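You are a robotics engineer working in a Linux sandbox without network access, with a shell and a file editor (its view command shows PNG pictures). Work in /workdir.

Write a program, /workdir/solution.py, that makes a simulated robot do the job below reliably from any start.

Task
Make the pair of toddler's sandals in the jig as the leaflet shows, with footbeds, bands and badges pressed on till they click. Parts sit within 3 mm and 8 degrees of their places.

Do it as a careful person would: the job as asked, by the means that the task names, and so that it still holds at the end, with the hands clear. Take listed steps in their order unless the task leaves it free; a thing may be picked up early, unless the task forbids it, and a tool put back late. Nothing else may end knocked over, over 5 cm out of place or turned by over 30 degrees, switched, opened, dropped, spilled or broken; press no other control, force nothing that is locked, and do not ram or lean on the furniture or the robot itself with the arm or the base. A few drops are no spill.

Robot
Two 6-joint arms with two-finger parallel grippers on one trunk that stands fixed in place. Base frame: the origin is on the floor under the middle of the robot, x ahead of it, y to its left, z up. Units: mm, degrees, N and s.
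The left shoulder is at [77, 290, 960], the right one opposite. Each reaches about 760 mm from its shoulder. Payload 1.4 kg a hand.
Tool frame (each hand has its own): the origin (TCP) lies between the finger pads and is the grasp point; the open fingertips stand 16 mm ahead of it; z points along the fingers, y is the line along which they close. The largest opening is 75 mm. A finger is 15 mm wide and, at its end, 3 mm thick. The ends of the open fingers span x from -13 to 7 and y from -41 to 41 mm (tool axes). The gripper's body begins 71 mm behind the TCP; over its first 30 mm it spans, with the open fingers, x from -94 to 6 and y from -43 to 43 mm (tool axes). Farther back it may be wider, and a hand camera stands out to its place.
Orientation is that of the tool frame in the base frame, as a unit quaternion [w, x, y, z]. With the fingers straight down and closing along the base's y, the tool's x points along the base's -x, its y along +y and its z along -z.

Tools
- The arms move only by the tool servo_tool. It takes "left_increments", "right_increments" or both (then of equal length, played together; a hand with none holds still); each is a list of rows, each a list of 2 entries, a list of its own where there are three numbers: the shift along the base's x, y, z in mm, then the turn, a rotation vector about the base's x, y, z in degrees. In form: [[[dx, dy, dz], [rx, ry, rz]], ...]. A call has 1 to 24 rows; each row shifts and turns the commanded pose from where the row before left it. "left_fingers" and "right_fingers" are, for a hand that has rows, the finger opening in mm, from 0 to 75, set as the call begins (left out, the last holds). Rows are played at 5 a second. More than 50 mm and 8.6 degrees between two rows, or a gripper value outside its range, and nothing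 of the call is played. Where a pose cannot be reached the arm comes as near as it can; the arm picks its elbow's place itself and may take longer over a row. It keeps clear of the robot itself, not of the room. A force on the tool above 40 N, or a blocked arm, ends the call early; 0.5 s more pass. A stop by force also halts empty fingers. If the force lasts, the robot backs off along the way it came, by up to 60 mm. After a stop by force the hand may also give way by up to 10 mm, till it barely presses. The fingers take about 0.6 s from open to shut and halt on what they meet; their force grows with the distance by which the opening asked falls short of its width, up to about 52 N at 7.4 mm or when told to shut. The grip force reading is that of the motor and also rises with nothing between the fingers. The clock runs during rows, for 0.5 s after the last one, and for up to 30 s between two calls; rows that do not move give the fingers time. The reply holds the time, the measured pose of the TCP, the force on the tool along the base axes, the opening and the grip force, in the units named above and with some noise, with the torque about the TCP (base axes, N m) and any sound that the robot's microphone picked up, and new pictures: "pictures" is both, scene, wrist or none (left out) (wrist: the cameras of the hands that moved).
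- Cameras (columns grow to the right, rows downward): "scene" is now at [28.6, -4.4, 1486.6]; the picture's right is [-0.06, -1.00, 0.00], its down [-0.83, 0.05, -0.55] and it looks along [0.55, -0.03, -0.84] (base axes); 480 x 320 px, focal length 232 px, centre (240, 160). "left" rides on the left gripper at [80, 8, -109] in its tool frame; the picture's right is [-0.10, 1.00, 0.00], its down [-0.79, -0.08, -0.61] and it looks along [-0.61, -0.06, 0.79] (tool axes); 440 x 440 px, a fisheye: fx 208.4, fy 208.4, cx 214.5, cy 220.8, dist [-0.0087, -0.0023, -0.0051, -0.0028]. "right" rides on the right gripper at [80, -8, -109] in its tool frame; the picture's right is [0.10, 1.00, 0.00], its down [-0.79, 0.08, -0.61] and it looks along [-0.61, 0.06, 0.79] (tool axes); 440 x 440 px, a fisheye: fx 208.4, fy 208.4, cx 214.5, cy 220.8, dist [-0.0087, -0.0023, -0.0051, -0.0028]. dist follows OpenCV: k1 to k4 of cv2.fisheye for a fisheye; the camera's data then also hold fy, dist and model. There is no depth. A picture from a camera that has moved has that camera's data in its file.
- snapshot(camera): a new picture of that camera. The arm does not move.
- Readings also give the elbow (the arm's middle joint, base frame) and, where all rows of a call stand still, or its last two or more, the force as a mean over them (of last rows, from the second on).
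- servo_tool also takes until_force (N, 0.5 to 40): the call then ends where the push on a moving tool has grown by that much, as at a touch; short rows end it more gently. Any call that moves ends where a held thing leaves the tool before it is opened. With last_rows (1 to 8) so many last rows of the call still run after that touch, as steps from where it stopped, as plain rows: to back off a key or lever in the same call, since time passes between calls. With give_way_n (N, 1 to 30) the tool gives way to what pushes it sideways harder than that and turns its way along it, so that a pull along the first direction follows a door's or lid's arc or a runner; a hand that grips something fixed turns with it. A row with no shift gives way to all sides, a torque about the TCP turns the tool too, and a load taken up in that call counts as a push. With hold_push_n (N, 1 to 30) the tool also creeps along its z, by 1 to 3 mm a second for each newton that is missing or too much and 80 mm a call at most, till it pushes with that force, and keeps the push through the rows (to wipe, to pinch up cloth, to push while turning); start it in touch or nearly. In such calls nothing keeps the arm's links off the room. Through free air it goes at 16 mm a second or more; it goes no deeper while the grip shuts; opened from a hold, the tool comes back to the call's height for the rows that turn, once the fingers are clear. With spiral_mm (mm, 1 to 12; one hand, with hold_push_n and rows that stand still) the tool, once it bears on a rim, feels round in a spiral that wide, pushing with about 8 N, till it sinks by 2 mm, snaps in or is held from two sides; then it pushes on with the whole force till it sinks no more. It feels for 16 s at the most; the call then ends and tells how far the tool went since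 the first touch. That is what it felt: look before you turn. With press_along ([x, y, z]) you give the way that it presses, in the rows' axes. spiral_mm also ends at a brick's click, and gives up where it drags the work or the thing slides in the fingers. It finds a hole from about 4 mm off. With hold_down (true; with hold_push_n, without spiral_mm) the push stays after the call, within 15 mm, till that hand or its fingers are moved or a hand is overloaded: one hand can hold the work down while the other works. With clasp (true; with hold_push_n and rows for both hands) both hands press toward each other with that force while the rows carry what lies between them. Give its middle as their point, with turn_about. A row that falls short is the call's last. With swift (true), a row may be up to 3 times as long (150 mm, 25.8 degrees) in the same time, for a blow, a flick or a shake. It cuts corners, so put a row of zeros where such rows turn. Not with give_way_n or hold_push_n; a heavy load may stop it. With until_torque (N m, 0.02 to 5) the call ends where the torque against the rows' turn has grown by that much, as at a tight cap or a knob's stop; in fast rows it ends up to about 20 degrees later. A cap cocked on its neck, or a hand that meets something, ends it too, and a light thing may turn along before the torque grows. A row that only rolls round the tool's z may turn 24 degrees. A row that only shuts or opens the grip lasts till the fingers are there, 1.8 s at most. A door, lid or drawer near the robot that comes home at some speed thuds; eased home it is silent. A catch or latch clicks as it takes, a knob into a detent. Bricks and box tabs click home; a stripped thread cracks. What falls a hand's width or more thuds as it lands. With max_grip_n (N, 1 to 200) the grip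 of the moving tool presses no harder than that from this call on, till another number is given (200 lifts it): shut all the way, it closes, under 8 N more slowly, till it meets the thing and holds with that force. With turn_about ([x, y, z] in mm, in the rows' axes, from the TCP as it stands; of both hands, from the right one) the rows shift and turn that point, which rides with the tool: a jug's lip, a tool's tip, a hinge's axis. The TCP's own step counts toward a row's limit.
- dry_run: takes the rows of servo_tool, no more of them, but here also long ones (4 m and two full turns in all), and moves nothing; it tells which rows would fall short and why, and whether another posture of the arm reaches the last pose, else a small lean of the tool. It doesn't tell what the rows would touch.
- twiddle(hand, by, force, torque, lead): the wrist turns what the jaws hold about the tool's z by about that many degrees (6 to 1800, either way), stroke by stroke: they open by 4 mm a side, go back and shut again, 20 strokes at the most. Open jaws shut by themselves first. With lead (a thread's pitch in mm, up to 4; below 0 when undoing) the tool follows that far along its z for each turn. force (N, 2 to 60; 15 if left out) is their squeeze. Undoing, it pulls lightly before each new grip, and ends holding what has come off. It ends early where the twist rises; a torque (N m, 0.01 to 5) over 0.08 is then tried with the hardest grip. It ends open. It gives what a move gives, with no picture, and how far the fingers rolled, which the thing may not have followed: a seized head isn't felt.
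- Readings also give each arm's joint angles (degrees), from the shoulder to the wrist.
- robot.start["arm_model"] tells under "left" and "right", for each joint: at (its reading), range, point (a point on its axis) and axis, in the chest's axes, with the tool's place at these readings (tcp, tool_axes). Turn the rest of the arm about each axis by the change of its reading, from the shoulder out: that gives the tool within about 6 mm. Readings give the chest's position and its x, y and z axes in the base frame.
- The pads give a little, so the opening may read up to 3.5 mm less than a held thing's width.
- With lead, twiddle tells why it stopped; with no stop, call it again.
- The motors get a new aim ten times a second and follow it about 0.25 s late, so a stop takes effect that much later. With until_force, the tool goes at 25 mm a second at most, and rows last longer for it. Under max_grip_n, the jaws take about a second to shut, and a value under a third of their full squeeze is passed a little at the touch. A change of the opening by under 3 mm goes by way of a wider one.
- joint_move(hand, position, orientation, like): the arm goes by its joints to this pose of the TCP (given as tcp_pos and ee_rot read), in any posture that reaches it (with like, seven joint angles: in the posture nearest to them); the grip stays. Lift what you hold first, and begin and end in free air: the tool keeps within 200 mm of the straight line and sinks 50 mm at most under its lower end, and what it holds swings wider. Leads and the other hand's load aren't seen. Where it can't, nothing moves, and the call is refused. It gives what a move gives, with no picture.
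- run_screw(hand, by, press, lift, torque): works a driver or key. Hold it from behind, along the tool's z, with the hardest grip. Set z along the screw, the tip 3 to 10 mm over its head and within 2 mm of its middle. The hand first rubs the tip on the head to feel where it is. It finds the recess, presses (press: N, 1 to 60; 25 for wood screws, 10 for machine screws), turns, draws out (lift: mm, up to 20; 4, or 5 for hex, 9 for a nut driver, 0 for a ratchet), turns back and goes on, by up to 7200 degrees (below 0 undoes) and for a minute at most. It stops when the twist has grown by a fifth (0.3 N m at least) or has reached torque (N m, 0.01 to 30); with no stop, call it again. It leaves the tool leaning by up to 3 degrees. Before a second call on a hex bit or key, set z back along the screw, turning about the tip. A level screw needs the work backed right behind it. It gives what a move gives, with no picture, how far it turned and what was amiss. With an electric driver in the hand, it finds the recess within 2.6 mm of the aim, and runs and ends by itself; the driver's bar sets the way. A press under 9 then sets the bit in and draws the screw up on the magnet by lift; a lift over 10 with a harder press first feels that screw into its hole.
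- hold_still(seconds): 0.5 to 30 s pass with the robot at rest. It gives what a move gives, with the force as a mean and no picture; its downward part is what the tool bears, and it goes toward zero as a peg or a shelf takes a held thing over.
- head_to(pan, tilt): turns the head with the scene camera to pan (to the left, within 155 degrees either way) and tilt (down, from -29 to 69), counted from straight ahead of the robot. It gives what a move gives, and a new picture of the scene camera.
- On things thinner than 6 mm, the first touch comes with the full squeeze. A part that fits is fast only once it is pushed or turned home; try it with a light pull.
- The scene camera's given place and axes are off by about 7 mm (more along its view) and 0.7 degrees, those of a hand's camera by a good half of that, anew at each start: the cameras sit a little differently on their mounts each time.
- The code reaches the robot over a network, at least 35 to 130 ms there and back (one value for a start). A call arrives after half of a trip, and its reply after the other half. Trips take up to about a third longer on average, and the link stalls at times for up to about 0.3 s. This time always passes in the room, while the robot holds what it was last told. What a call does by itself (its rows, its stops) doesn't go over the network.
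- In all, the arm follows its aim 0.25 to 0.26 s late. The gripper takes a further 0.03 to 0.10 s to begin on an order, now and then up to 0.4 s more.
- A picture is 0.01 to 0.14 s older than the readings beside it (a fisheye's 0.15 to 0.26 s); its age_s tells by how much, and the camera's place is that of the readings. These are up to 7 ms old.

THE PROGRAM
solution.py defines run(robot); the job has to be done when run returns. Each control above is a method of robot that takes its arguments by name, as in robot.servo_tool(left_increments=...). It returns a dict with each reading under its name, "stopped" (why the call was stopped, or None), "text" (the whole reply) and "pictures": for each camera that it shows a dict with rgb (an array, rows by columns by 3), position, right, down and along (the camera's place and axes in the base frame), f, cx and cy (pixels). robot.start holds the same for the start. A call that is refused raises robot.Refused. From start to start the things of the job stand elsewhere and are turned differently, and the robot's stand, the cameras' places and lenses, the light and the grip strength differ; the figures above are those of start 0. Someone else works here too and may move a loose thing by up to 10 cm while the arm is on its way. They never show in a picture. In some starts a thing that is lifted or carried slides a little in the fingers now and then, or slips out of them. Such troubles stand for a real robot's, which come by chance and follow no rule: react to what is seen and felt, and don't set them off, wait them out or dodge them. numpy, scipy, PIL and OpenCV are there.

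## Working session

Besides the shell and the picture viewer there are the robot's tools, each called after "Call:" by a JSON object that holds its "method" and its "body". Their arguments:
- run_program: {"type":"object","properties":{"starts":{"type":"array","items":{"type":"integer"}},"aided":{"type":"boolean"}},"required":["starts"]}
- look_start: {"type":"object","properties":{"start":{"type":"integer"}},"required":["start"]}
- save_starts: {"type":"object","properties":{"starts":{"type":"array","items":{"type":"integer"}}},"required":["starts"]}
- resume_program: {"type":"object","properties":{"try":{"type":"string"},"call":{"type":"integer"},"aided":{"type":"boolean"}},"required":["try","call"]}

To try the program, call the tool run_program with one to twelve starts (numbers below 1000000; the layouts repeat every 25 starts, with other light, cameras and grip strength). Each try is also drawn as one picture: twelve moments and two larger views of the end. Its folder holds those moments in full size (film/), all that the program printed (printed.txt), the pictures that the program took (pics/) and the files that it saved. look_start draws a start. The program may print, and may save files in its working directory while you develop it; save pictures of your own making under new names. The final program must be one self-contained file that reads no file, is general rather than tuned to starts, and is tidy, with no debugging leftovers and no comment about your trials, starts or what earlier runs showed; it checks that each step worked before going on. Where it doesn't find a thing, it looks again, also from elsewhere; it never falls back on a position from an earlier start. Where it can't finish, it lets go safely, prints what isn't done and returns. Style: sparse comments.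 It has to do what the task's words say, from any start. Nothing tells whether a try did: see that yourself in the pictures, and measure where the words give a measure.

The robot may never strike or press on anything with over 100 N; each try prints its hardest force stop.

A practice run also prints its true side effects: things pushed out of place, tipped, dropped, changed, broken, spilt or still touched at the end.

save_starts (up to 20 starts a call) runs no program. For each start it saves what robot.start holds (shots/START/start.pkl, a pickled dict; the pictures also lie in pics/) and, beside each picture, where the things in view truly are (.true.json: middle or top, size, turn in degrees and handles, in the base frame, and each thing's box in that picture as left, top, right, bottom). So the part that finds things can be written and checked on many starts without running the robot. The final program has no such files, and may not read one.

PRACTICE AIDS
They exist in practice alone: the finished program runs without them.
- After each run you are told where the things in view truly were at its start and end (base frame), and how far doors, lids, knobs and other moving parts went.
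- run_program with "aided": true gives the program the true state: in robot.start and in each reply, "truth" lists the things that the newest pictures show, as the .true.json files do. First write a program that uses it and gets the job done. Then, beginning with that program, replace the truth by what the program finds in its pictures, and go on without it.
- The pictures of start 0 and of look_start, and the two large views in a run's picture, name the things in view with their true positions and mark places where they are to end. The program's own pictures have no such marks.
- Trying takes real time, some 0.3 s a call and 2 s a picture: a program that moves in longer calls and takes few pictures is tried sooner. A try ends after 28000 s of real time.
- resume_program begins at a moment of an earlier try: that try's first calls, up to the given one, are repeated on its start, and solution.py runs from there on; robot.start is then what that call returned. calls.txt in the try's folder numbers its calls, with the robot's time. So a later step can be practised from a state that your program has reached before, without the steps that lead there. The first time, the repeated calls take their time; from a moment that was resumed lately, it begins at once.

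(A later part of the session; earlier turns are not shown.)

```bash
cd /workdir && cat src/b_models.py; grep -n "def match_views" -A45 src/c_vision.py
```

```text
# ---------------------------------------------------------------- shapes

CONTOUR, CREASE, MARK = range(3)


def circle(x, y, radius, count=28):
    a = np.arange(count) * 2 * np.pi / count
    return np.c_[x + radius * np.cos(a), y + radius * np.sin(a)]


def box(x, y, length, width):
    return np.array([[-1, -1], [1, -1], [1, 1], [-1, 1]]) * (length / 2, width / 2) + (x, y)


def mirrored(outline, side):
    return outline if side > 0 else (outline * (1, -1))[::-1]


def outward(outline):
    along = unit(np.roll(outline, -1, axis=0) - outline)
    return np.c_[along[:, 1], -along[:, 0]]


def widened(outline, by):
    after = outward(outline)
    before = np.roll(after, 1, axis=0)
    return outline + by * (before + after) / (1 + dot(before, after))[:, None]


def spread(a, b, step):
    count = max(1, round(size(b - a) / step))
    return a + (b - a) * (np.arange(count)[:, None] + 0.5) / count


def edge_samples(a, b, face, other_face, role, step):
    """Rows of point, direction, the normals of the two faces that meet there, role and length."""
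    points = spread(a, b, step)
    rest = np.r_[unit(b - a), face, other_face, role, size(b - a) / len(points)]
    return np.c_[points, np.tile(rest, (len(points), 1))]


def ring_samples(outline, z, face, role, step):
    corners = np.c_[outline, np.full(len(outline), z)]
    return [edge_samples(a, b, face, np.r_[n, 0], role, step)
            for a, b, n in zip(corners, np.roll(corners, -1, axis=0), outward(outline))]


class Prism:
    """Counter-clockwise outlines (holes clockwise) drawn out from low to high along a frame's z."""

    def __init__(self, outlines, low, high, frame=EYE):
        self.outlines, self.frame = [np.array(o, float) for o in outlines], frame
        flat = np.vstack(self.outlines)
        self.low, self.high = np.r_[flat.min(axis=0), low], np.r_[flat.max(axis=0), high]
        self.corners = put(frame, [(*p, z) for p in flat for z in (low, high)])
        self.scale = min(4, 1200 / np.ptp(flat, axis=0).max())
        self.grid = np.zeros(np.int32((self.high - self.low)[1::-1] * self.scale + 2), np.uint8)
        cv2.fillPoly(self.grid, [np.int32((o - self.low[:2]) * self.scale * 16) for o in self.outlines], 1, shift=4)

    def samples(self, step, top_only=False):
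        rows = []
        for outline in self.outlines:
            rows += ring_samples(outline, self.high[2], UP, CREASE if top_only else CONTOUR, step)
            if not top_only:
                rows += ring_samples(outline, self.low[2], -UP, CONTOUR, step)
                normals = np.c_[outward(outline), np.zeros(len(outline))]
                rows += [edge_samples(np.r_[p, self.low[2]], np.r_[p, self.high[2]], a, b, CONTOUR, step)
                         for p, a, b in zip(outline, np.roll(normals, 1, axis=0), normals)]
        rows = np.vstack(rows)
        rows[:, :12] = (rows[:, :12].reshape(-1, 4, 3) @ self.frame[:3, :3].T).reshape(-1, 12)
        rows[:, :3] += self.frame[:3, 3]
        return rows

    def blocks(self, T, eye, rays, limit):
        """Which of the stretches eye + rays * (0..limit) pass through the prism of a thing at T."""
        M = inv(T @ self.frame)
        start, rays = put(M, eye), rays @ M[:3, :3].T + 1e-9
        a, b = (self.low - start) / rays, (self.high - start) / rays
        enter = np.maximum(np.minimum(a, b).max(axis=1), 0)
        leave = np.minimum(np.maximum(a, b).min(axis=1), limit)
        hit = enter < leave
        t = np.linspace(enter[hit], leave[hit], 20)[..., None]
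        cell = np.int32((start[:2] + t * rays[hit, :2] - self.low[:2]) * self.scale + 0.5)
        hit[hit] = self.grid[cell[..., 1], cell[..., 0]].any(axis=0)
        return hit


class Shape:
    """A solid made of prisms. Its origin is at its bottom, and its x points to the toes once assembled.

    It looks the same after a turn by period. floor is how high its holder keeps it over the bench,
    and rests are the tilts at which it can come to lie when it falls.
    """

    def __init__(self, colour, prisms, period=360, step=1.5, marks=(), top_only=False, floor=0.0, rests=()):
        self.colour, self.prisms, self.period, self.floor, self.rests = colour, prisms, period, floor, rests
        self.corners = np.vstack([p.corners for p in prisms])
        low, high = self.corners.min(axis=0), self.corners.max(axis=0)
        self.middle, self.height = (low + high) / 2, high[2]
        self.radius = size(self.corners - self.middle).max()
        self.small = self.radius < 30
        self.planes = np.unique(ConvexHull(self.corners).equations.round(3), axis=0)
        rows = [p.samples(step, top_only) for p in prisms]
        for mark in marks:
            rows += ring_samples(mark[::-1], self.height, UP, MARK, 1.5)
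        self.samples = np.vstack(rows)

    def blocks(self, T, eye, rays, limit=np.inf):
        return np.any([p.blocks(T, eye, rays, limit) for p in self.prisms], axis=0)

    def distance(self, T, points):
        """Roughly how far the nearest of the points is from the hull."""
        return (put(inv(T), points) @ self.planes[:, :3].T + self.planes[:, 3]).max(axis=1).min()

    def twins(self):
        """The turns that leave the shape as it is."""
        return [at(0, 0, 0, yaw) for yaw in range(0, 360, self.period or 15)]


PLATE_HEIGHT, RIM_HEIGHT, SOLE_HEIGHT, BED_HEIGHT, POCKET, TAB = 12.0, 5.7, 18.0, 14.0, 7.0, 11.0
SEAT_X, SEAT_Y = 7.3, 62.1
MODULE_X, SQUEAKER_X, CUSHION_X, LOW_X, HIGH_X = 29.8, -16.1, -62.0, 27.9, -16.1
FOOT = cv2.convexHull(np.float32(np.vstack(
    [circle(-65, 0, 28.05, 48), circle(27.9, 0.2, 38.8, 60), circle(54.6, -10.85, 25.15, 44)])))[:, 0].astype(float)
RIM = np.array([(-93.9, 0), (-91.3, -11.8), (-84.5, -21.3), (-74.8, -27.2), (-9, -39.95), (40.6, -39.85),
                (63.9, -35.1), (73.3, -29.2), (78.8, -21), (80.8, -11.5), (79.2, -1.3), (66.4, 18.2), (57.4, 27.6),
                (46.4, 35.4), (40.2, 37.9), (28.4, 40.1), (-8.6, 40.1), (-74.8, 27.1), (-84.5, 21.2), (-91.3, 11.7)])
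POCKETS = [box(MODULE_X, 0, 23.5, 31.4), circle(SQUEAKER_X, 0, 8.65), circle(CUSHION_X, 0, 13.7)]
SLOTS = [box(x, side * y, 21, 4.8) for x, y in ((LOW_X, 30.95), (HIGH_X, 26.5)) for side in (1, -1)]
ACROSS = from_axes((0, 1, 0), (0, 0, 1), (1, 0, 0))
LENGTHWISE = from_axes((0, 0, 1), (1, 0, 0), (0, 1, 0))


def rounded(outline, height, bevel):
    return [Prism([outline], bevel, height - bevel), Prism([widened(outline, -bevel)], 0, height)]


def foot_shape(colour, height, marks, side):
    return Shape(colour, [Prism([mirrored(FOOT, side)], 0, height)], step=3, marks=marks, top_only=True)


def band_shape(colour, span, height, rise, marks=()):
    def arch(half, top):
        a = np.linspace(0, 1, 12) ** 1.6 * np.pi / 2
        a = np.r_[a / 2, np.pi / 2 - a[-2::-1] / 2][::2]
        quarter = np.c_[half * np.abs(np.cos(a)) ** 0.615, height - rise + (rise - height + top) * np.sin(a) ** 0.615]
        return np.vstack([(half, TAB), quarter, (quarter * (-1, 1))[-2::-1], (-half, TAB)])
    profile = np.vstack([arch(span / 2, height), arch(span / 2 - 6, height - 5.3)[::-1]])
    tabs = [Prism([box(0, side * (span / 2 - 3.5), 20, 4)], 0, TAB) for side in (1, -1)]
    return Shape(colour, [Prism([profile], -14, 14, ACROSS)] + tabs, period=180, marks=marks, rests=(90, 180))


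def badge_shape(colour, lobes, notch):
    a = np.arange(6 * lobes) * np.pi / 3 / lobes
    reach = notch + (11 - notch) * np.abs(np.cos(a * lobes / 2)) ** (lobes < 6 and 1.5 or 0.8)
    outline = np.c_[np.sin(a), -np.cos(a)] * reach[:, None]
    layers = [Prism([outline * scale], low, high) for scale, low, high in ((0.85, 6, 8.5), (1, 8.5, 12.5), (0.8, 12.5, 15))]
    return Shape(colour, layers + [Prism([circle(0, 0, 3.5, 12)], 0, 6)], 360 // lobes, 1, floor=11, rests=(47, 180))


def rim_shape(side):
    return Shape('rim', [Prism([mirrored(widened(RIM, 6.25), side), mirrored(RIM, side)[::-1]], 0, RIM_HEIGHT)], step=3)


def gripper_shape(width):
    back = np.array([(0, 17), (2.5, 16), (7, -2), (9.5, -20), (19, -38), (27, -48), (27, -60), (0, -60)])[::-1]
    blade = [(17, -6.5), (0, -20.5), (-27, -45), (-60, -80), (-60, 7), (17, 7)][::-1]
    prisms = [Prism([box(-40, 0, 108, 130)], -200, -48)]
    for side in (1, -1):
        prisms.append(Prism([mirrored((back + (width / 2, 0))[:, ::-1], side)[::-1, ::-1]], 2, 7.5, ACROSS))
        prisms.append(Prism([blade], side * (width / 2 + 1.5) - 1, side * (width / 2 + 1.5) + 1, LENGTHWISE))
    return prisms


def lattice(*spans):
    return np.array(list(itertools.product(*(np.linspace(*span) for span in spans))))


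@functools.cache
def hand_points(width):
    """Points on the fingers, the gripper's body, the wrist and the camera, in the tool's frame."""
    rows = ((16.5, -9, 3), (8, -14, 5), (-2, -23, 7), (-14, -34, 9), (-26, -46, 13), (-38, -60, 19), (-50, -85, 27))
    finger = np.array([(x, width / 2 + y, z) for z, far, thick in rows for x, y in
                       [(x, 0) for x in np.linspace(far, 7, 5)] + [(7, thick), (0, thick), (far, 3)]])
    return np.vstack([finger, finger * (1, -1, 1), lattice((-94, 6, 6), (-45, 45, 5), (-100, -65, 2)),
                      lattice((-80, -8, 3), (-38, 38, 3), (-200, -130, 3)), lattice((66, 96, 3), (-24, 24, 4), (-124, -96, 3)),
                      lattice((20, 50, 3), (-8, 8, 2), (-125, -110, 2))])


PLATE = Shape('wood', [Prism([box(0, 0, 216.7, 239.9)], 0.6, PLATE_HEIGHT - 0.6)], period=180, step=4)
NEXT_JOB = Shape('grey', [Prism([[(-190, -512), (-190, -900), (330, -900), (330, -680), (88, -524)]], 0, 30)], step=50)
BEYOND = Prism([[(-243, 512), (900, 512), (900, 1500), (-1200, 1500), (-1200, -1200), (-243, -1200)]], -1, 0)
HOLDER = Shape('grey', [Prism([box(0, 0, 31, 102)], 0, 16.5)])
LEAFLET = Shape('white', [Prism([[(0, -97), (265, 38), (265, 45), (0, 97)]], -210, 210, LENGTHWISE)], step=50)
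MODULE = Shape('green', [Prism([box(0, 0, 21.6, 29.6)], 0.3, 15.7)], period=180, step=1, rests=(90,))
SQUEAKER = Shape('yellow', rounded(circle(0, 0, 7.75), 16, 1.2), period=0, step=1, rests=(90,))
CUSHION = Shape('red', rounded(circle(0, 0, 12.7, 36), 16, 1.6), period=0, step=1, rests=(90,))

PINCH = np.array([-2.5, 0, 11.5])
TIP = 16.5
TIP_CORNERS = np.array([(-6, 0, 16.5), (4.5, 0, 16.5), (6.8, 0, 15.4)])
# The outline of a finger as its camera sees it, from the pad's far edge round the tip to its back.
FINGER = np.array([(-43.9, 1.98, -27), (-19.7, 0.37, 0), (-5.85, 0.41, 16.43), (4.38, 0.4, 16.27),
                   (6.55, 2.33, 15.31), (4.4, 6.74, -2), (7.34, 9.17, -20), (5.78, 18.71, -38)])
MOUNT = {1: from_axes((-0.0974, 0.9952, 0.0002), (-0.7871, -0.0769, -0.6121), (-0.6091, -0.0598, 0.7908),
                      (80.11, 7.82, -108.79)),
         -1: from_axes((0.097, 0.9953, 0.0001), (-0.7871, 0.0768, -0.612), (-0.6092, 0.0593, 0.7908),
                       (80.07, -7.85, -110.04))}


239:def match_views(looks, shape, tilts, floor, resting):
240-    """Best overlap of silhouettes from several sides with a shape, and the pose that gives it.
241-
242-    A resting shape lies on the floor at one of the tilts; else they are only first guesses.
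243-    """
244-    def placed(T):
245-        T = T @ pose(-shape.middle)
246-        sunk = floor - put(T, shape.corners)[:, 2].min()
247-        return lifted(T, sunk if resting else max(sunk - 1, 0))
248-
249-    def score(T):
250-        T = placed(T)
251-        return np.mean([overlap(look.cover(shape, T), look.seen) for look in looks])
252-
253-    def refined(T):
254-        moves = [shape.radius / 80 + 0.15] * 3 + [1.5 * (any(tilts) and not resting)] * 2 + [1.5]
255-        best, p = climb(lambda p: score(nudge(T, p)), np.zeros(6), moves, (5, 5, 5, 3, 3, 3, 2, 2, 1, 1, 1))
256-        return best, placed(nudge(T, p))
257-
258-    middle = meeting([look.line(look.seen) for look in looks])
259-    guesses = [at(*middle, yaw) @ pose(turn=(0, tilt, 0)) @ at(0, 0, 0, shape.period * quarter / 4)
260-               for yaw in range(0, 360, 20) for tilt in tilts for quarter in range(4 if tilt and shape.period else 1)]
261-    for T in guesses:
262-        masks = [look.cover(shape, placed(T)) for look in looks]
263-        if all(mask.any() for mask in masks):
264-            T[:3, 3] += middle - meeting(map(Silhouette.line, looks, masks))
265-    return max(map(refined, sorted(guesses, key=score)[-2 * len(tilts):]), key=lambda item: item[0])
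266-
267-
268-def upside_down(views, shape, T):
269-    """Whether the spot in the middle of a piece's top shows on the face that T takes for its bottom."""
270-    votes, ring = 0.0, circle(0, 0, shape.corners[:, 0].max() - 2.2, 12)
271-    for view, (z, sign) in itertools.product(views, ((shape.height, 1), (0, -1))):
272-        facing = sign * unit(view.T[:3, 3] - T[:3, 3]) @ T[:3, 2]
273-        middle, around = (sample(view.image, view.project(put(T, np.c_[points, np.full(len(points), z)])))
274-                          for points in (circle(0, 0, 1, 6), ring))
275-        around = np.median(around, axis=0)
276-        votes += sign * max(facing - 0.15, 0) * np.clip(size(middle - around).max() / size(around) - 0.15, -0.1, 0.1)
277-    return votes < 0
278-
279-
280-# ---------------------------------------------------------------- estimation
281-
282-class Belief:
283-    """Mean and covariance of all unknowns."""
284-
```

```bash
cd /workdir && grep -h "^hunt\| hunt " runs/03*/out.txt | cut -c1-200 | head -80
```

```text
hunt left sole 2 False 0.88 0.93 [521.1  176.32 748.  ] -120.0 [518.54 179.09 758.71] [ 0.23 -0.15  0.96]
hunt left sole 2 True 0.86 0.86 [523.27 178.54 749.  ] -117.0 [523.27 178.54 749.  ] [0. 0. 1.]
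hunt left footbed 4 False 0.95 0.96 [777.71 318.13 746.  ] -97.0 [776.64 318.53 747.03] [-0.02  0.01  1.  ]
hunt left footbed 4 True 0.95 0.95 [776.87 318.2  747.  ] -94.0 [776.87 318.2  747.  ] [0. 0. 1.]
hunt left footbed 3 False 0.97 0.97 [735.26 312.28 746.  ] -97.0 [730.48 310.84 749.04] [-0.01 -0.03  1.  ]
hunt left footbed 3 True 0.97 0.97 [734.01 311.62 747.  ] -95.5 [734.01 311.62 747.  ] [0. 0. 1.]
hunt left footbed 2 False 0.95 0.96 [702.16 313.94 746.  ] -87.5 [699.23 314.05 747.81] [-0.04 -0.01  1.  ]
hunt left footbed 2 True 0.95 0.95 [698.81 313.74 747.  ] -84.5 [698.81 313.74 747.  ] [0. 0. 1.]
hunt left footbed 2 False 0.96 0.97 [646.04 300.14 746.  ] -83.0 [643.89 296.86 749.58] [ 0.   -0.04  1.  ]
hunt left footbed 2 True 0.96 0.96 [645.86 298.51 747.  ] -83.0 [645.86 298.51 747.  ] [0. 0. 1.]
hunt left footbed 3 False 0.95 0.97 [560.23 278.49 746.  ] -64.5 [558.08 279.35 748.98] [-0.05  0.01  1.  ]
hunt left footbed 3 True 0.96 0.96 [558.44 280.42 747.  ] -67.5 [558.44 280.42 747.  ] [0. 0. 1.]
hunt left sole 4 False 0.96 0.96 [654.67 358.74 748.13] 177.0 [654.27 359.03 749.19] [ 0.01 -0.02  1.  ]
hunt left sole 4 True 0.96 0.96 [653.63 358.68 749.  ] 177.0 [653.63 358.68 749.  ] [0. 0. 1.]
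hunt right squeaker 4 False 0.89 0.92 [ 580.51 -532.25  749.91] -89.0 [ 580.46 -532.23  749.75] [-0.2   0.14  0.97]
hunt right squeaker 4 True 0.88 0.83 [ 581.96 -532.82  748.  ] 67.5 [ 582.6  -533.08  747.75] [-0.94  0.33  0.  ]
hunt right sole 4 False 0.94 0.95 [675.82 -93.9  771.07] 9.0 [673.28 -92.89 768.95] [0.05 0.13 0.99]
hunt left footbed 2 False 0.96 0.97 [524.58 259.61 748.87] -95.5 [524.26 259.24 748.18] [-0.03 -0.02  1.  ]
hunt left footbed 2 True 0.96 0.96 [524.8  259.71 747.  ] -98.5 [524.8  259.71 747.  ] [0. 0. 1.]
hunt right footbed 4 False 0.98 0.98 [ 541.46 -413.32  752.1 ] -6.0 [ 540.85 -413.88  750.62] [-0.05 -0.01  1.  ]
hunt right footbed 4 True 0.95 0.95 [ 541.51 -413.36  747.  ] -6.0 [ 541.51 -413.36  747.  ] [0. 0. 1.]
hunt right footbed 2 False 0.94 0.95 [ 601.87 -342.23  746.  ] 66.0 [ 601.8  -339.6   748.84] [-0.01  0.04  1.  ]
hunt right footbed 2 True 0.95 0.95 [ 601.79 -341.14  747.  ] 66.0 [ 601.79 -341.14  747.  ] [0. 0. 1.]
hunt right heel cushion 4 False 0.9 0.92 [ 510.18 -139.76  748.94] -160.0 [ 510.46 -139.74  749.09] [0.18 0.05 0.98]
hunt right heel cushion 4 True 0.9 0.79 [ 510.54 -140.1   748.  ] 63.0 [ 508.54 -139.82  752.7 ] [0.91 0.41 0.  ]
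hunt left light module 4 False 0.69 0.82 [531.19   6.39 763.73] 47.5 [529.72   9.82 767.8 ] [0.77 0.5  0.39]
hunt left light module 4 False 0.83 0.91 [530.99  10.11 762.69] 28.0 [529.43   8.53 763.91] [0.82 0.54 0.2 ]
hunt left light module 4 False 0.79 0.88 [ 460.27 -314.6   750.76] 92.5 [ 458.91 -315.82  753.01] [ 0.07  0.99 -0.12]
hunt left light module 4 True 0.76 0.85 [ 461.5 -314.6  747.7] 95.5 [ 459.31 -315.42  750.8 ] [-0.06  1.    0.  ]
hunt left light module 4 False 0.91 0.93 [ 460.38 -317.09  750.32] 84.5 [ 460.23 -317.02  751.21] [-0.11  0.09  0.99]
hunt left light module 4 True 0.9 0.75 [ 461.59 -317.06  747.7 ] 81.5 [ 460.   -317.44  750.8 ] [0.37 0.93 0.  ]
hunt left light module 4 False 0.71 0.89 [ 463.36 -322.37  756.31] 92.0 [ 462.07 -323.61  758.34] [ 0.17  0.99 -0.03]
hunt left light module 4 True 0.69 0.86 [ 467.03 -322.81  747.7 ] 88.0 [ 463.31 -323.53  754.8 ] [0.17 0.98 0.  ]
hunt left light module 4 False 0.93 0.95 [ 440.72 -346.    751.83] -7.5 [ 440.55 -346.08  751.89] [-0.02  0.12  0.99]
hunt left light module 4 True 0.91 0.84 [ 441.94 -346.45  747.7 ] -9.0 [ 440.7  -346.01  750.8 ] [ 0.99 -0.1   0.  ]
hunt left high band 4 False 0.53 0.89 [426.48 163.41 768.  ] 149.0 [426.74 162.76 756.29] [ 0.81 -0.57 -0.12]
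hunt left high band 4 True 0.52 0.86 [425.77 163.4  769.  ] 147.5 [427.41 162.52 754.  ] [ 0.82 -0.57  0.  ]
hunt left high band 4 False 0.47 0.9 [431.01 178.71 768.  ] 98.5 [431.2  182.89 755.58] [-0.28 -0.96 -0.01]
hunt left high band 4 True 0.47 0.86 [431.04 178.02 769.  ] -81.5 [431.81 182.92 754.  ] [-0.32 -0.95  0.  ]
hunt left high band 4 False 0.95 0.95 [435.17 188.51 768.14] 72.5 [434.62 188.45 768.28] [-0.01  0.01  1.  ]
hunt left high band 4 True 0.95 0.83 [434.27 188.52 769.  ] 71.0 [433.71 189.23 770.  ] [ 0.95 -0.32  0.  ]
hunt left squeaker 4 False 0.75 0.86 [589.74  86.92 748.95] 89.5 [589.6   87.04 749.64] [-0.49  0.86  0.13]
hunt left squeaker 4 True 0.75 0.83 [591.15  87.46 748.  ] 180.0 [590.72  87.01 747.75] [-0.43  0.9   0.  ]
hunt left squeaker 4 False 0.94 0.96 [425.8   98.17 749.29] 71.0 [425.99  97.76 749.11] [-0.04  0.07  1.  ]
hunt left squeaker 4 True 0.94 0.84 [426.12  97.63 748.  ] 118.5 [426.2   97.78 747.75] [0.51 0.86 0.  ]
hunt left squeaker 4 False 0.83 0.95 [ 467.27 -258.56  749.4 ] 63.0 [ 467.38 -258.53  749.71] [ 0.02  1.   -0.08]
hunt left squeaker 4 True 0.82 0.91 [ 467.59 -258.51  748.  ] 141.5 [ 468.23 -258.56  747.75] [-0.02 -1.    0.  ]
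hunt left squeaker 4 False 0.93 0.94 [ 468.25 -291.54  751.16] 95.5 [ 468.43 -291.52  751.16] [-0.04  0.03  1.  ]
hunt left squeaker 4 True 0.9 0.83 [ 469.39 -291.53  748.  ] 39.5 [ 469.83 -291.51  747.75] [-0.37 -0.93  0.  ]
hunt right flower badge 4 False 0.85 0.91 [ 390.25 -112.16  758.5 ] -104.5 [ 391.15 -110.58  761.22] [-0.04 -0.3  -0.95]
hunt right flower badge 4 True 0.84 0.89 [ 389.98 -112.46  759.5 ] -103.0 [ 391.68 -110.5   759.5 ] [-0. -0. -1.]
hunt right flower badge 4 False 0.66 0.81 [353.38  58.08 748.4 ] -80.0 [355.41  60.13 751.55] [-0.61 -0.78 -0.15]
hunt right flower badge 4 True 0.67 0.76 [354.08  58.29 747.5 ] -77.0 [355.49  59.35 747.67] [-0.57 -0.46  0.68]
hunt right flower badge 4 False 0.79 0.85 [ 437.57 -172.6   836.53] -63.0 [ 437.66 -170.13  837.1 ] [ 0.07 -0.82  0.57]
hunt right flower badge 4 False 0.77 0.85 [ 397.92 -119.47  758.5 ] -95.5 [ 399.87 -118.78  760.97] [-0.34 -0.09 -0.94]
hunt right flower badge 4 True 0.75 0.81 [ 397.89 -119.69  759.5 ] 78.5 [ 399.14 -117.89  759.5 ] [-0. -0. -1.]
hunt right flower badge 4 False 0.65 0.8 [362.17  87.9  750.81] -72.5 [360.5   86.41 754.37] [0.6 0.8 0.1]
hunt right flower badge 4 True 0.65 0.73 [363.41  87.84 747.5 ] -112.0 [362.34  86.11 747.67] [0.37 0.63 0.68]
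```

```bash
cd /workdir && cat src/a_geom.py src/d_arm.py
```

```text
"""Assemble a pair of toddler's sandals in the jig.

The world frame is fixed to the jig. One Kalman filter holds the errors of both
arms and the poses of all parts; it is fed with model edges found in the hand
cameras' pictures. Lengths are in mm, angles in degrees, poses are 4x4 matrices.
"""
import collections
import copy
import functools
import itertools

import cv2
import numpy as np
from scipy import ndimage
from scipy.spatial import ConvexHull
from scipy.spatial.transform import Rotation

TABLE = 740.0
EYE = np.eye(4)
UP = np.array([0.0, 0.0, 1.0])


class Trouble(Exception):
    """A step did not work; the caller may try again."""


# ---------------------------------------------------------------- geometry

def pose(shift=(0, 0, 0), turn=(0, 0, 0)):
    T = np.eye(4)
    T[:3, :3] = cv2.Rodrigues(np.radians(np.array(turn, float)))[0]
    T[:3, 3] = shift
    return T


def at(x, y, z, yaw=0.0):
    return pose((x, y, z), (0, 0, yaw))


def from_axes(x, y, z, origin=(0, 0, 0)):
    u, _, v = np.linalg.svd(np.array([x, y, z], float).T)
    T = pose(origin)
    T[:3, :3] = u @ v
    return T


def inv(T):
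    M = np.eye(4)
    M[:3, :3] = T[:3, :3].T
    M[:3, 3] = -T[:3, 3] @ T[:3, :3]
    return M


def put(T, points):
    return np.asarray(points) @ T[:3, :3].T + T[:3, 3]


def nudge(T, step):
    """Shift by step[:3] and turn about the own origin by step[3:], in the parent's axes."""
    M = pose(turn=step[3:]) @ T
    M[:3, 3] = T[:3, 3] + step[:3]
    return M


def lifted(T, height):
    return at(0, 0, height) @ T


def gap(A, B):
    """The nudge that takes A to B."""
    turn = Rotation.from_matrix(B[:3, :3] @ A[:3, :3].T).as_rotvec()
    return np.r_[B[:3, 3] - A[:3, 3], np.degrees(turn)]


def size(v):
    return np.sqrt(np.sum(np.square(v), axis=-1))


def unit(v):
    return v / (size(v)[..., None] + 1e-12)


def dot(a, b):
    return np.sum(a * b, axis=-1)


def ramp(x, low, high):
    return np.clip((x - low) / (high - low), 0, 1)


def wrap(angle, period=360):
    return (angle + period / 2) % period - period / 2


def heading(T):
    return np.degrees(np.arctan2(T[1, 0], T[0, 0]))


def tilt_of(T):
    return np.degrees(np.arccos(np.clip(T[2, 2], -1, 1)))


def dragged(T, handle, centre, gyration, step):
    """Where a thing at T ends when a point of it is pulled a short way: it trails like a cart."""
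    point, lever = put(T, handle), put(T, handle) - put(T, centre)
    turn = np.degrees(np.cross(lever, step)[2] / (dot(lever[:2], lever[:2]) + gyration ** 2))
    return at(*(point + step), turn) @ pose(-point) @ T


def hand_pose(point, yaw, lean, roll=0.0):
    """Fingers down, camera behind; lean tips the fingers forward about their closing axis."""
    return at(*point, yaw) @ pose(turn=(0, -lean, 0)) @ pose(turn=(roll, 0, 0)) @ pose(turn=(0, 180, 0))


# ---------------------------------------------------------------- kinematics

JOINT_RANGE = np.array([[-148, 173], [-88, 118], [2, 175], [-88, 88], [2, 178], [-118, 118]])
LINK_MASS = np.array([1.4, 1.0, 0.45, 0.4, 0.8])
FLIP = pose(turn=(0, 180, 0))


def chain(q, side):
    """Frames of the six joints and of the tool; side is 1 (left) or -1 (right)."""
    links = (((60, 300 * side, 960), (0, 0, -side * q[0])), ((20, 0, 0), (0, q[1], 0)),
             ((0, 0, 264), (0, q[2] - 90, 0)), ((245, 0, 60), (0, q[3] - 90, 0)),
             ((0, 0, -74), (side * (q[4] - 90), 0, 0)), ((0, 0, 0), (0, 0, side * q[5])),
             ((-44, 0, -166.3), (0, 180, 0)))
    return list(itertools.accumulate((pose(*link) for link in links), np.matmul))


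def joints_for(T, side):
    """Joint angles for a tool pose, and the distance from shoulder to wrist (516 at most)."""
    w = put(T, (-44, 0, -166.3)) - (60, 300 * side, 960)
    azimuth = np.arctan2(w[1], w[0])
    M = at(0, 0, 0, -np.degrees(azimuth)) @ T @ FLIP
    tilt, pitch = np.arcsin(np.clip(-M[1, 2], -1, 1)), np.arctan2(M[0, 2], M[2, 2])
    out, up = np.hypot(w[0], w[1]) - 20 + 74 * np.sin(pitch), w[2] + 74 * np.cos(pitch)
    span, fore = np.hypot(out, up), np.hypot(245, 60)
    bend = np.arccos(np.clip((span ** 2 - 264 ** 2 - fore ** 2) / (2 * 264 * fore), -1, 1))
    q2 = np.arctan2(out, up) - np.arctan2(fore * np.sin(bend), 264 + fore * np.cos(bend))
    q3 = bend + np.arctan2(60, 245)
    q = [-side * azimuth, q2, q3, pitch - q2 - q3 + np.pi, side * tilt + np.pi / 2,
         side * np.arctan2(M[1, 0], M[1, 1])]
    return np.degrees(q), span


def joint_axes(frames, side):
    return np.array([sign * T[:3, k] for T, k, sign in zip(frames, (2, 1, 1, 1, 0, 2), (-side, 1, 1, 1, side, side))])


def weight_torques(q, side):
    frames = chain(q, side)
    p, axes = np.array([T[:3, 3] for T in frames]), joint_axes(frames, side)
    centres = np.vstack([(p[1:4] + p[2:5]) / 2, p[4], put(frames[6], (-40, 0, -100))])
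    return np.array([0.0] + [-0.00981 * LINK_MASS[j - 1:] @ np.cross(axes[j], centres[j - 1:] - p[j])[:, 2]
                             for j in range(1, 6)])


# ---------------------------------------------------------------- arms

STILL = np.zeros(6)
PLAY = 0.165
BODY_PATCH = np.s_[375:425, 190:250]
DETOURS = sorted(itertools.product(range(-200, 81, 10), range(-40, 41, 5)), key=lambda d: np.hypot(d[0], 2.5 * d[1]))
LOCAL_ERROR = (0.9, 0.9, 0.9, 0.2, 0.2, 0.2)


class Arm:
    """One arm: its readings, the model of where its tool truly is, and its moves."""

    def __init__(self, robot, belief, name):
        self.robot, self.belief, self.name = robot, belief, name
        self.side = 1 if name == 'left' else -1
        self.pivot = EYE
        self.rest = hand_pose((270, 290, 1020), 0, 8) if self.side > 0 else hand_pose((230, -510, 1020), -45, 8)
        self.stand = belief.add((15, 15, 15, 1.2, 1.2, 2))
        self.zero = belief.add([2.2] * 6)
        self.sag = belief.add((0, 0.03, 0.03, 0.4, 0.4, 0), (0, 0.04, 0.04, 0.7, 0.7, 0))
        self.slack = belief.add([0.03], PLAY)
        self.local = belief.add(LOCAL_ERROR)
        self.mount = belief.add((3.1, 1.6, 3.7, 0.3, 0.3, 0.3))
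        self.cells = np.r_[self.stand, self.zero, self.sag, self.slack, self.local]
        self.reading = self.held = self.holding = self.grasp = self.gripped = None
        self.trail, self.clicks, self.popped = 0.0, 0, False
        self.grey = 3 * robot.start['pictures'][name]['rgb'][BODY_PATCH].mean(axis=(0, 1))
        self.read(robot.start)

    def read(self, reply):
        w, x, y, z = reply[self.name + '_ee_rot']
        T = pose(reply[self.name + '_tcp_pos'], np.degrees(Rotation.from_quat([x, y, z, w]).as_rotvec()))
        q = joints_for(T, self.side)[0]
        if self.reading is not None:
            moved = gap(self.reading, T)
            self.belief.fade(self.local, np.exp(-size(moved[:3]) / 300 - size(moved[3:]) / 60 - 0.01), LOCAL_ERROR)
            # The first joint has play: the link trails its motor.
            self.trail = np.clip(self.trail - (q[0] - self.q[0]) / PLAY, -1, 1)
        self.reply, self.reading, self.q = reply, T, q
        self.load = weight_torques(q, self.side)
        self.force = np.array(reply[self.name + '_force'])
        self.width = reply[self.name + '_width']

    def listen(self, reply):
        """Count the catches that are heard to take, less those that come undone."""
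        sounds = str(reply.get('heard'))
        self.clicks += sounds.count('snap') + sounds.count('click') - sounds.count('pop')
        self.popped |= 'pop' in sounds

    def world(self, x):
        return nudge(self.pivot, x[self.stand]) @ inv(self.pivot)

    def tool(self, x=None):
        x = self.belief.x if x is None else x
        q = self.q + x[self.zero] + x[self.sag] * self.load
        q[:1] += x[self.slack] * self.trail
        return nudge(self.world(x) @ chain(q, self.side)[-1], x[self.local])

    def tips(self, x=None):
        """The height of the fingertips."""
        return put(self.tool(x), TIP_CORNERS)[:, 2].min()

    def camera(self, x=None):
        x = self.belief.x if x is None else x
        return self.tool(x) @ nudge(MOUNT[self.side], x[self.mount])

    def bearing(self, point):
        return np.degrees(np.arctan2(point[1] - 300 * self.side, point[0] - 60))

    def posed(self, q):
        other = copy.copy(self)
        other.q, other.load = q, weight_torques(q, self.side)
        return other

    def joints(self, T):
        """The joint readings at which the tool truly is at T, and the span of the arm there."""
        x = self.belief.x
        q, span = joints_for(inv(self.world(x)) @ T, self.side)
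        return q - x[self.zero] - x[self.sag] * weight_torques(q, self.side), span

    def follows(self, P, margin=2.0):
        """Whether a command is within the joints' ranges and clear of the robot's own platform."""
        q, span = joints_for(P, self.side)
        if span > 514 - margin or np.any((q < JOINT_RANGE[:, 0] + margin) | (q > JOINT_RANGE[:, 1] - margin)):
            return False
        x, y, z = put(P, hand_points(75)).T
        return not np.any((x < 166 + margin) & (np.abs(y) < 450) & (z < 858) | (np.hypot(x - 60, np.abs(y) - 300) < 82))

    def reaches(self, T, margin=4.0):
        return joints_for(T, self.side)[1] < 545 and self.follows(self.command(T), margin)

    def doubt(self, T):
        """How much a picture taken at T would tell about the arm's errors."""
        J = self.belief.twists(self.posed(self.joints(T)[0]).camera, np.r_[self.stand, self.zero, self.sag, self.mount])
        J = np.vstack([J[:3] * 280, J[3:] + np.cross(J[:3].T, T[:3, 3]).T])
        return np.linalg.slogdet(np.eye(6) + J @ self.belief.P @ J.T)[1]

    def command(self, T):
        """The pose that the readings show while the tool truly is at T."""
        q = joints_for(T, self.side)[0]
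        return chain(q, self.side)[-1] @ inv(self.posed(q).tool()) @ T

    def play(self, rows, width=None, **options):
        """Play rows of shifts and turns; returns why the robot stopped them, or None."""
        if width is not None:
            options[self.name + '_fingers'] = float(np.clip(width, 0, 75))
        for k in range(0, len(rows), 24):
            options[self.name + '_increments'] = [[row[:3].tolist(), row[3:].tolist()] for row in rows[k:k + 24]]
            try:
                reply = self.robot.servo_tool(**options)
            except self.robot.Refused as refusal:
                raise Trouble(f'the {self.name} arm refused a move: {refusal}') from None
            self.read(reply)
            self.listen(reply)
            if reply['stopped'] or 'out of reach' in reply['text']:
                return reply['stopped'] or 'out of reach'
        return None

    def shift(self, step, pace=25.0, rest=2, **options):
        step = np.r_[step, np.zeros(6 - len(step))]
        count = int(max(size(step[:3]) / pace, size(step[3:]) / 7)) + 1
        return self.play([step / count] * count + [STILL] * rest, **options)

    def step_to(self, T):
        """The change of the command that brings the tool to T, play and the command's lead included."""
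        now, goal = self.joints(self.tool())[0], self.joints(T)[0]
        if abs(goal[0] - now[0]) > 0.03:
            goal[0] += self.belief.x[self.slack][0] * (self.trail + np.sign(goal[0] - now[0]))
        return gap(chain(now, self.side)[-1], chain(goal, self.side)[-1])

    def move(self, T, **options):
        return self.shift(self.step_to(T), **options)

    def settle(self, T, within, point=(0, 0, 0)):
        """Creep until a point that rides on the tool is where it would be with the tool at T.

        The joints stick and slip, so each small step lands a little differently.
        """
        for k in range(10):
            miss = put(T, point) - put(self.tool(), point)
            if max(size(miss[:2]), abs(miss[2]) / 2, size(gap(self.tool(), T)[3:]) / 1.3) < within * (1 + k / 10):
                return
            if size(miss) > 25 or self.shift(self.step_to(T) * (0.75 if size(miss) < 3 else 1)):
                raise Trouble(f'the {self.name} arm met something')

    def eased(self, T, rise, clear):
        """A pose near T at its safe height, leaned or drawn in or out till the arm can have it."""
        outward = unit(np.r_[T[:2, 3] - (60, 300 * self.side), 0])
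        for shift, lean in DETOURS:
            P = nudge(T, np.r_[outward * shift, np.cross(outward, UP) * lean])
            P = lifted(P, rise(P))
            if self.reaches(P, 3) and clear(P):
                return P
        return lifted(T, rise(T))

    def travel(self, T, rise, clear, **options):
        """Up to the safe height, across in joint space, and down to T."""
        last = self.joints(T)[0]
        count = int(max(np.abs(last - self.q).max() / 3, size(gap(self.tool(), T)[:3]) / 10)) + 1
        joints = np.linspace(self.q, last, count + 1)
        way = [self.eased(self.posed(q).tool(), rise, clear) for q in joints]
        heights = np.array([P[2, 3] for P in way])
        safe = ndimage.maximum_filter1d(heights, 5)
        safe[[0, -1]] = np.maximum(safe[[0, -1]], (self.tool()[2, 3], T[2, 3]))
        way = [lifted(P, more) for P, more in zip(way, safe - heights)]
        path = [self.reading] + [self.command(P) for P in way + [T]]
        steps = np.array([gap(A, B) for A, B in zip(path, path[1:])])
        # The first joint slows down before it stops, or its link would be thrown across the play.
        turn = np.r_[0, np.abs(np.diff(joints[:, 0])) / (0.5 + 0.4 * np.abs(joints[1:, 0] - last[0])), 0]
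        time = np.r_[0, np.cumsum(np.max([size(steps[:, :3]) / (20 if self.held else 40), size(steps[:, 3:]) / 8, turn], axis=0))]
        places = np.interp(np.linspace(0, time[-1], int(time[-1]) + 2), time, np.arange(len(path)))
        path = [nudge(path[k], steps[k] * (place - k)) for place in places for k in [min(int(place), len(steps) - 1)]]
        stopped = self.play([gap(A, B) for A, B in zip(path, path[1:])] + [STILL] * 2, **options)
        if stopped or size(gap(self.tool(), T)[:3]) > 30:
            raise Trouble(f'the {self.name} arm did not get to its goal: {stopped or "it was held back"}')

    def emptied(self):
        """Whether the fingers have lost what they held."""
        return self.held is not None and self.width < self.holding - 7

    def feel_down(self, depth, stray=np.inf):
        """Sink slowly by at most that depth; returns whether the tool met something.

        The joints' friction can stop a move as well, so only a second stop at one height counts.
        """
        start, last, clicks = self.reading[:3, 3], np.inf, self.clicks
        for force in (6, 9, 9, 10, 11, 12):
            stopped = self.shift((0, 0, start[2] - depth - self.reading[2, 3]), pace=1.5, rest=0, until_force=force)
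            if not stopped or self.emptied():
                return False
            if last - self.reading[2, 3] < 1.2 or self.clicks > clicks or size(self.reading[:2, 3] - start[:2]) > stray:
                break
            last = self.reading[2, 3]
        return True

    def push(self, force, rows=(STILL,) * 3, **options):
        """Keep pushing down with that force while the rows are played."""
        self.play(rows, hold_push_n=force, press_along=[0, 0, -1], **options)

    def unload(self):
        for _ in range(5):
            if self.force[2] > 5:
                self.shift((0, 0, (self.force[2] - 2) / 2))

    def snapshot(self):
        reply = self.robot.snapshot(camera=self.name)
        self.listen(reply)
        picture = reply['pictures'][self.name]
        self.grey += picture['rgb'][BODY_PATCH].mean(axis=(0, 1))
        view = View(picture, self.grey)
        view.T = self.camera()
        return view

    def solids(self):
        T = self.tool()
        return [(prism, T) for prism in gripper_shape(self.width)]


def track(arm, view, parts, others=(), reaches=(6, 4, 3, 2, 2), fingers=False):
    """Fit the parts' edges to the view, update the belief and note the share found of each part."""
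    belief = arm.belief
    prior, P = belief.x.copy(), belief.P
    camera = belief.twists(arm.camera, np.r_[arm.cells, arm.mount])
    items = [(part.shape.colour, 1.5 if part.shape.small else 0.25, part.pose, part.twists() - camera) for part in parts]
    if fingers:
        items.append(('dark', 0.2, arm.tool, belief.twists(arm.tool, arm.cells) - camera))
    gripper = gripper_shape(arm.width)
    for k, reach in enumerate(reaches):
        view.T = arm.camera()
        if k % 2 == 0:
            solids = {p: (p.shape, p.pose()) for p in (*parts, *others) if p.shape is not PLATE}
            hand = [(prism, arm.tool()) for prism in gripper]
            edges = [visible_edges(view, part.shape, part.pose(), hand + [s for p, s in solids.items() if p is not part])
                     for part in parts] + [finger_edges(arm.width)] * fingers
        H, b, shares = np.zeros_like(P), np.zeros_like(prior), []
        for (colour, blur, where, J), found in zip(items, edges):
            info, pull, share = edge_terms(view, colour, blur, where(), found, reach)
            H += J.T @ info @ J
            b += J.T @ pull
            shares.append(share)
        after = np.linalg.solve(np.eye(len(P)) + P @ H, P)
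        belief.x = prior + after @ (b + H @ (belief.x - prior))
    belief.P = (after + after.T) / 2
    view.T = arm.camera()
    for part, share, found in zip(parts, shares, edges):
        part.share, part.extent = share, found[-1].sum()
```

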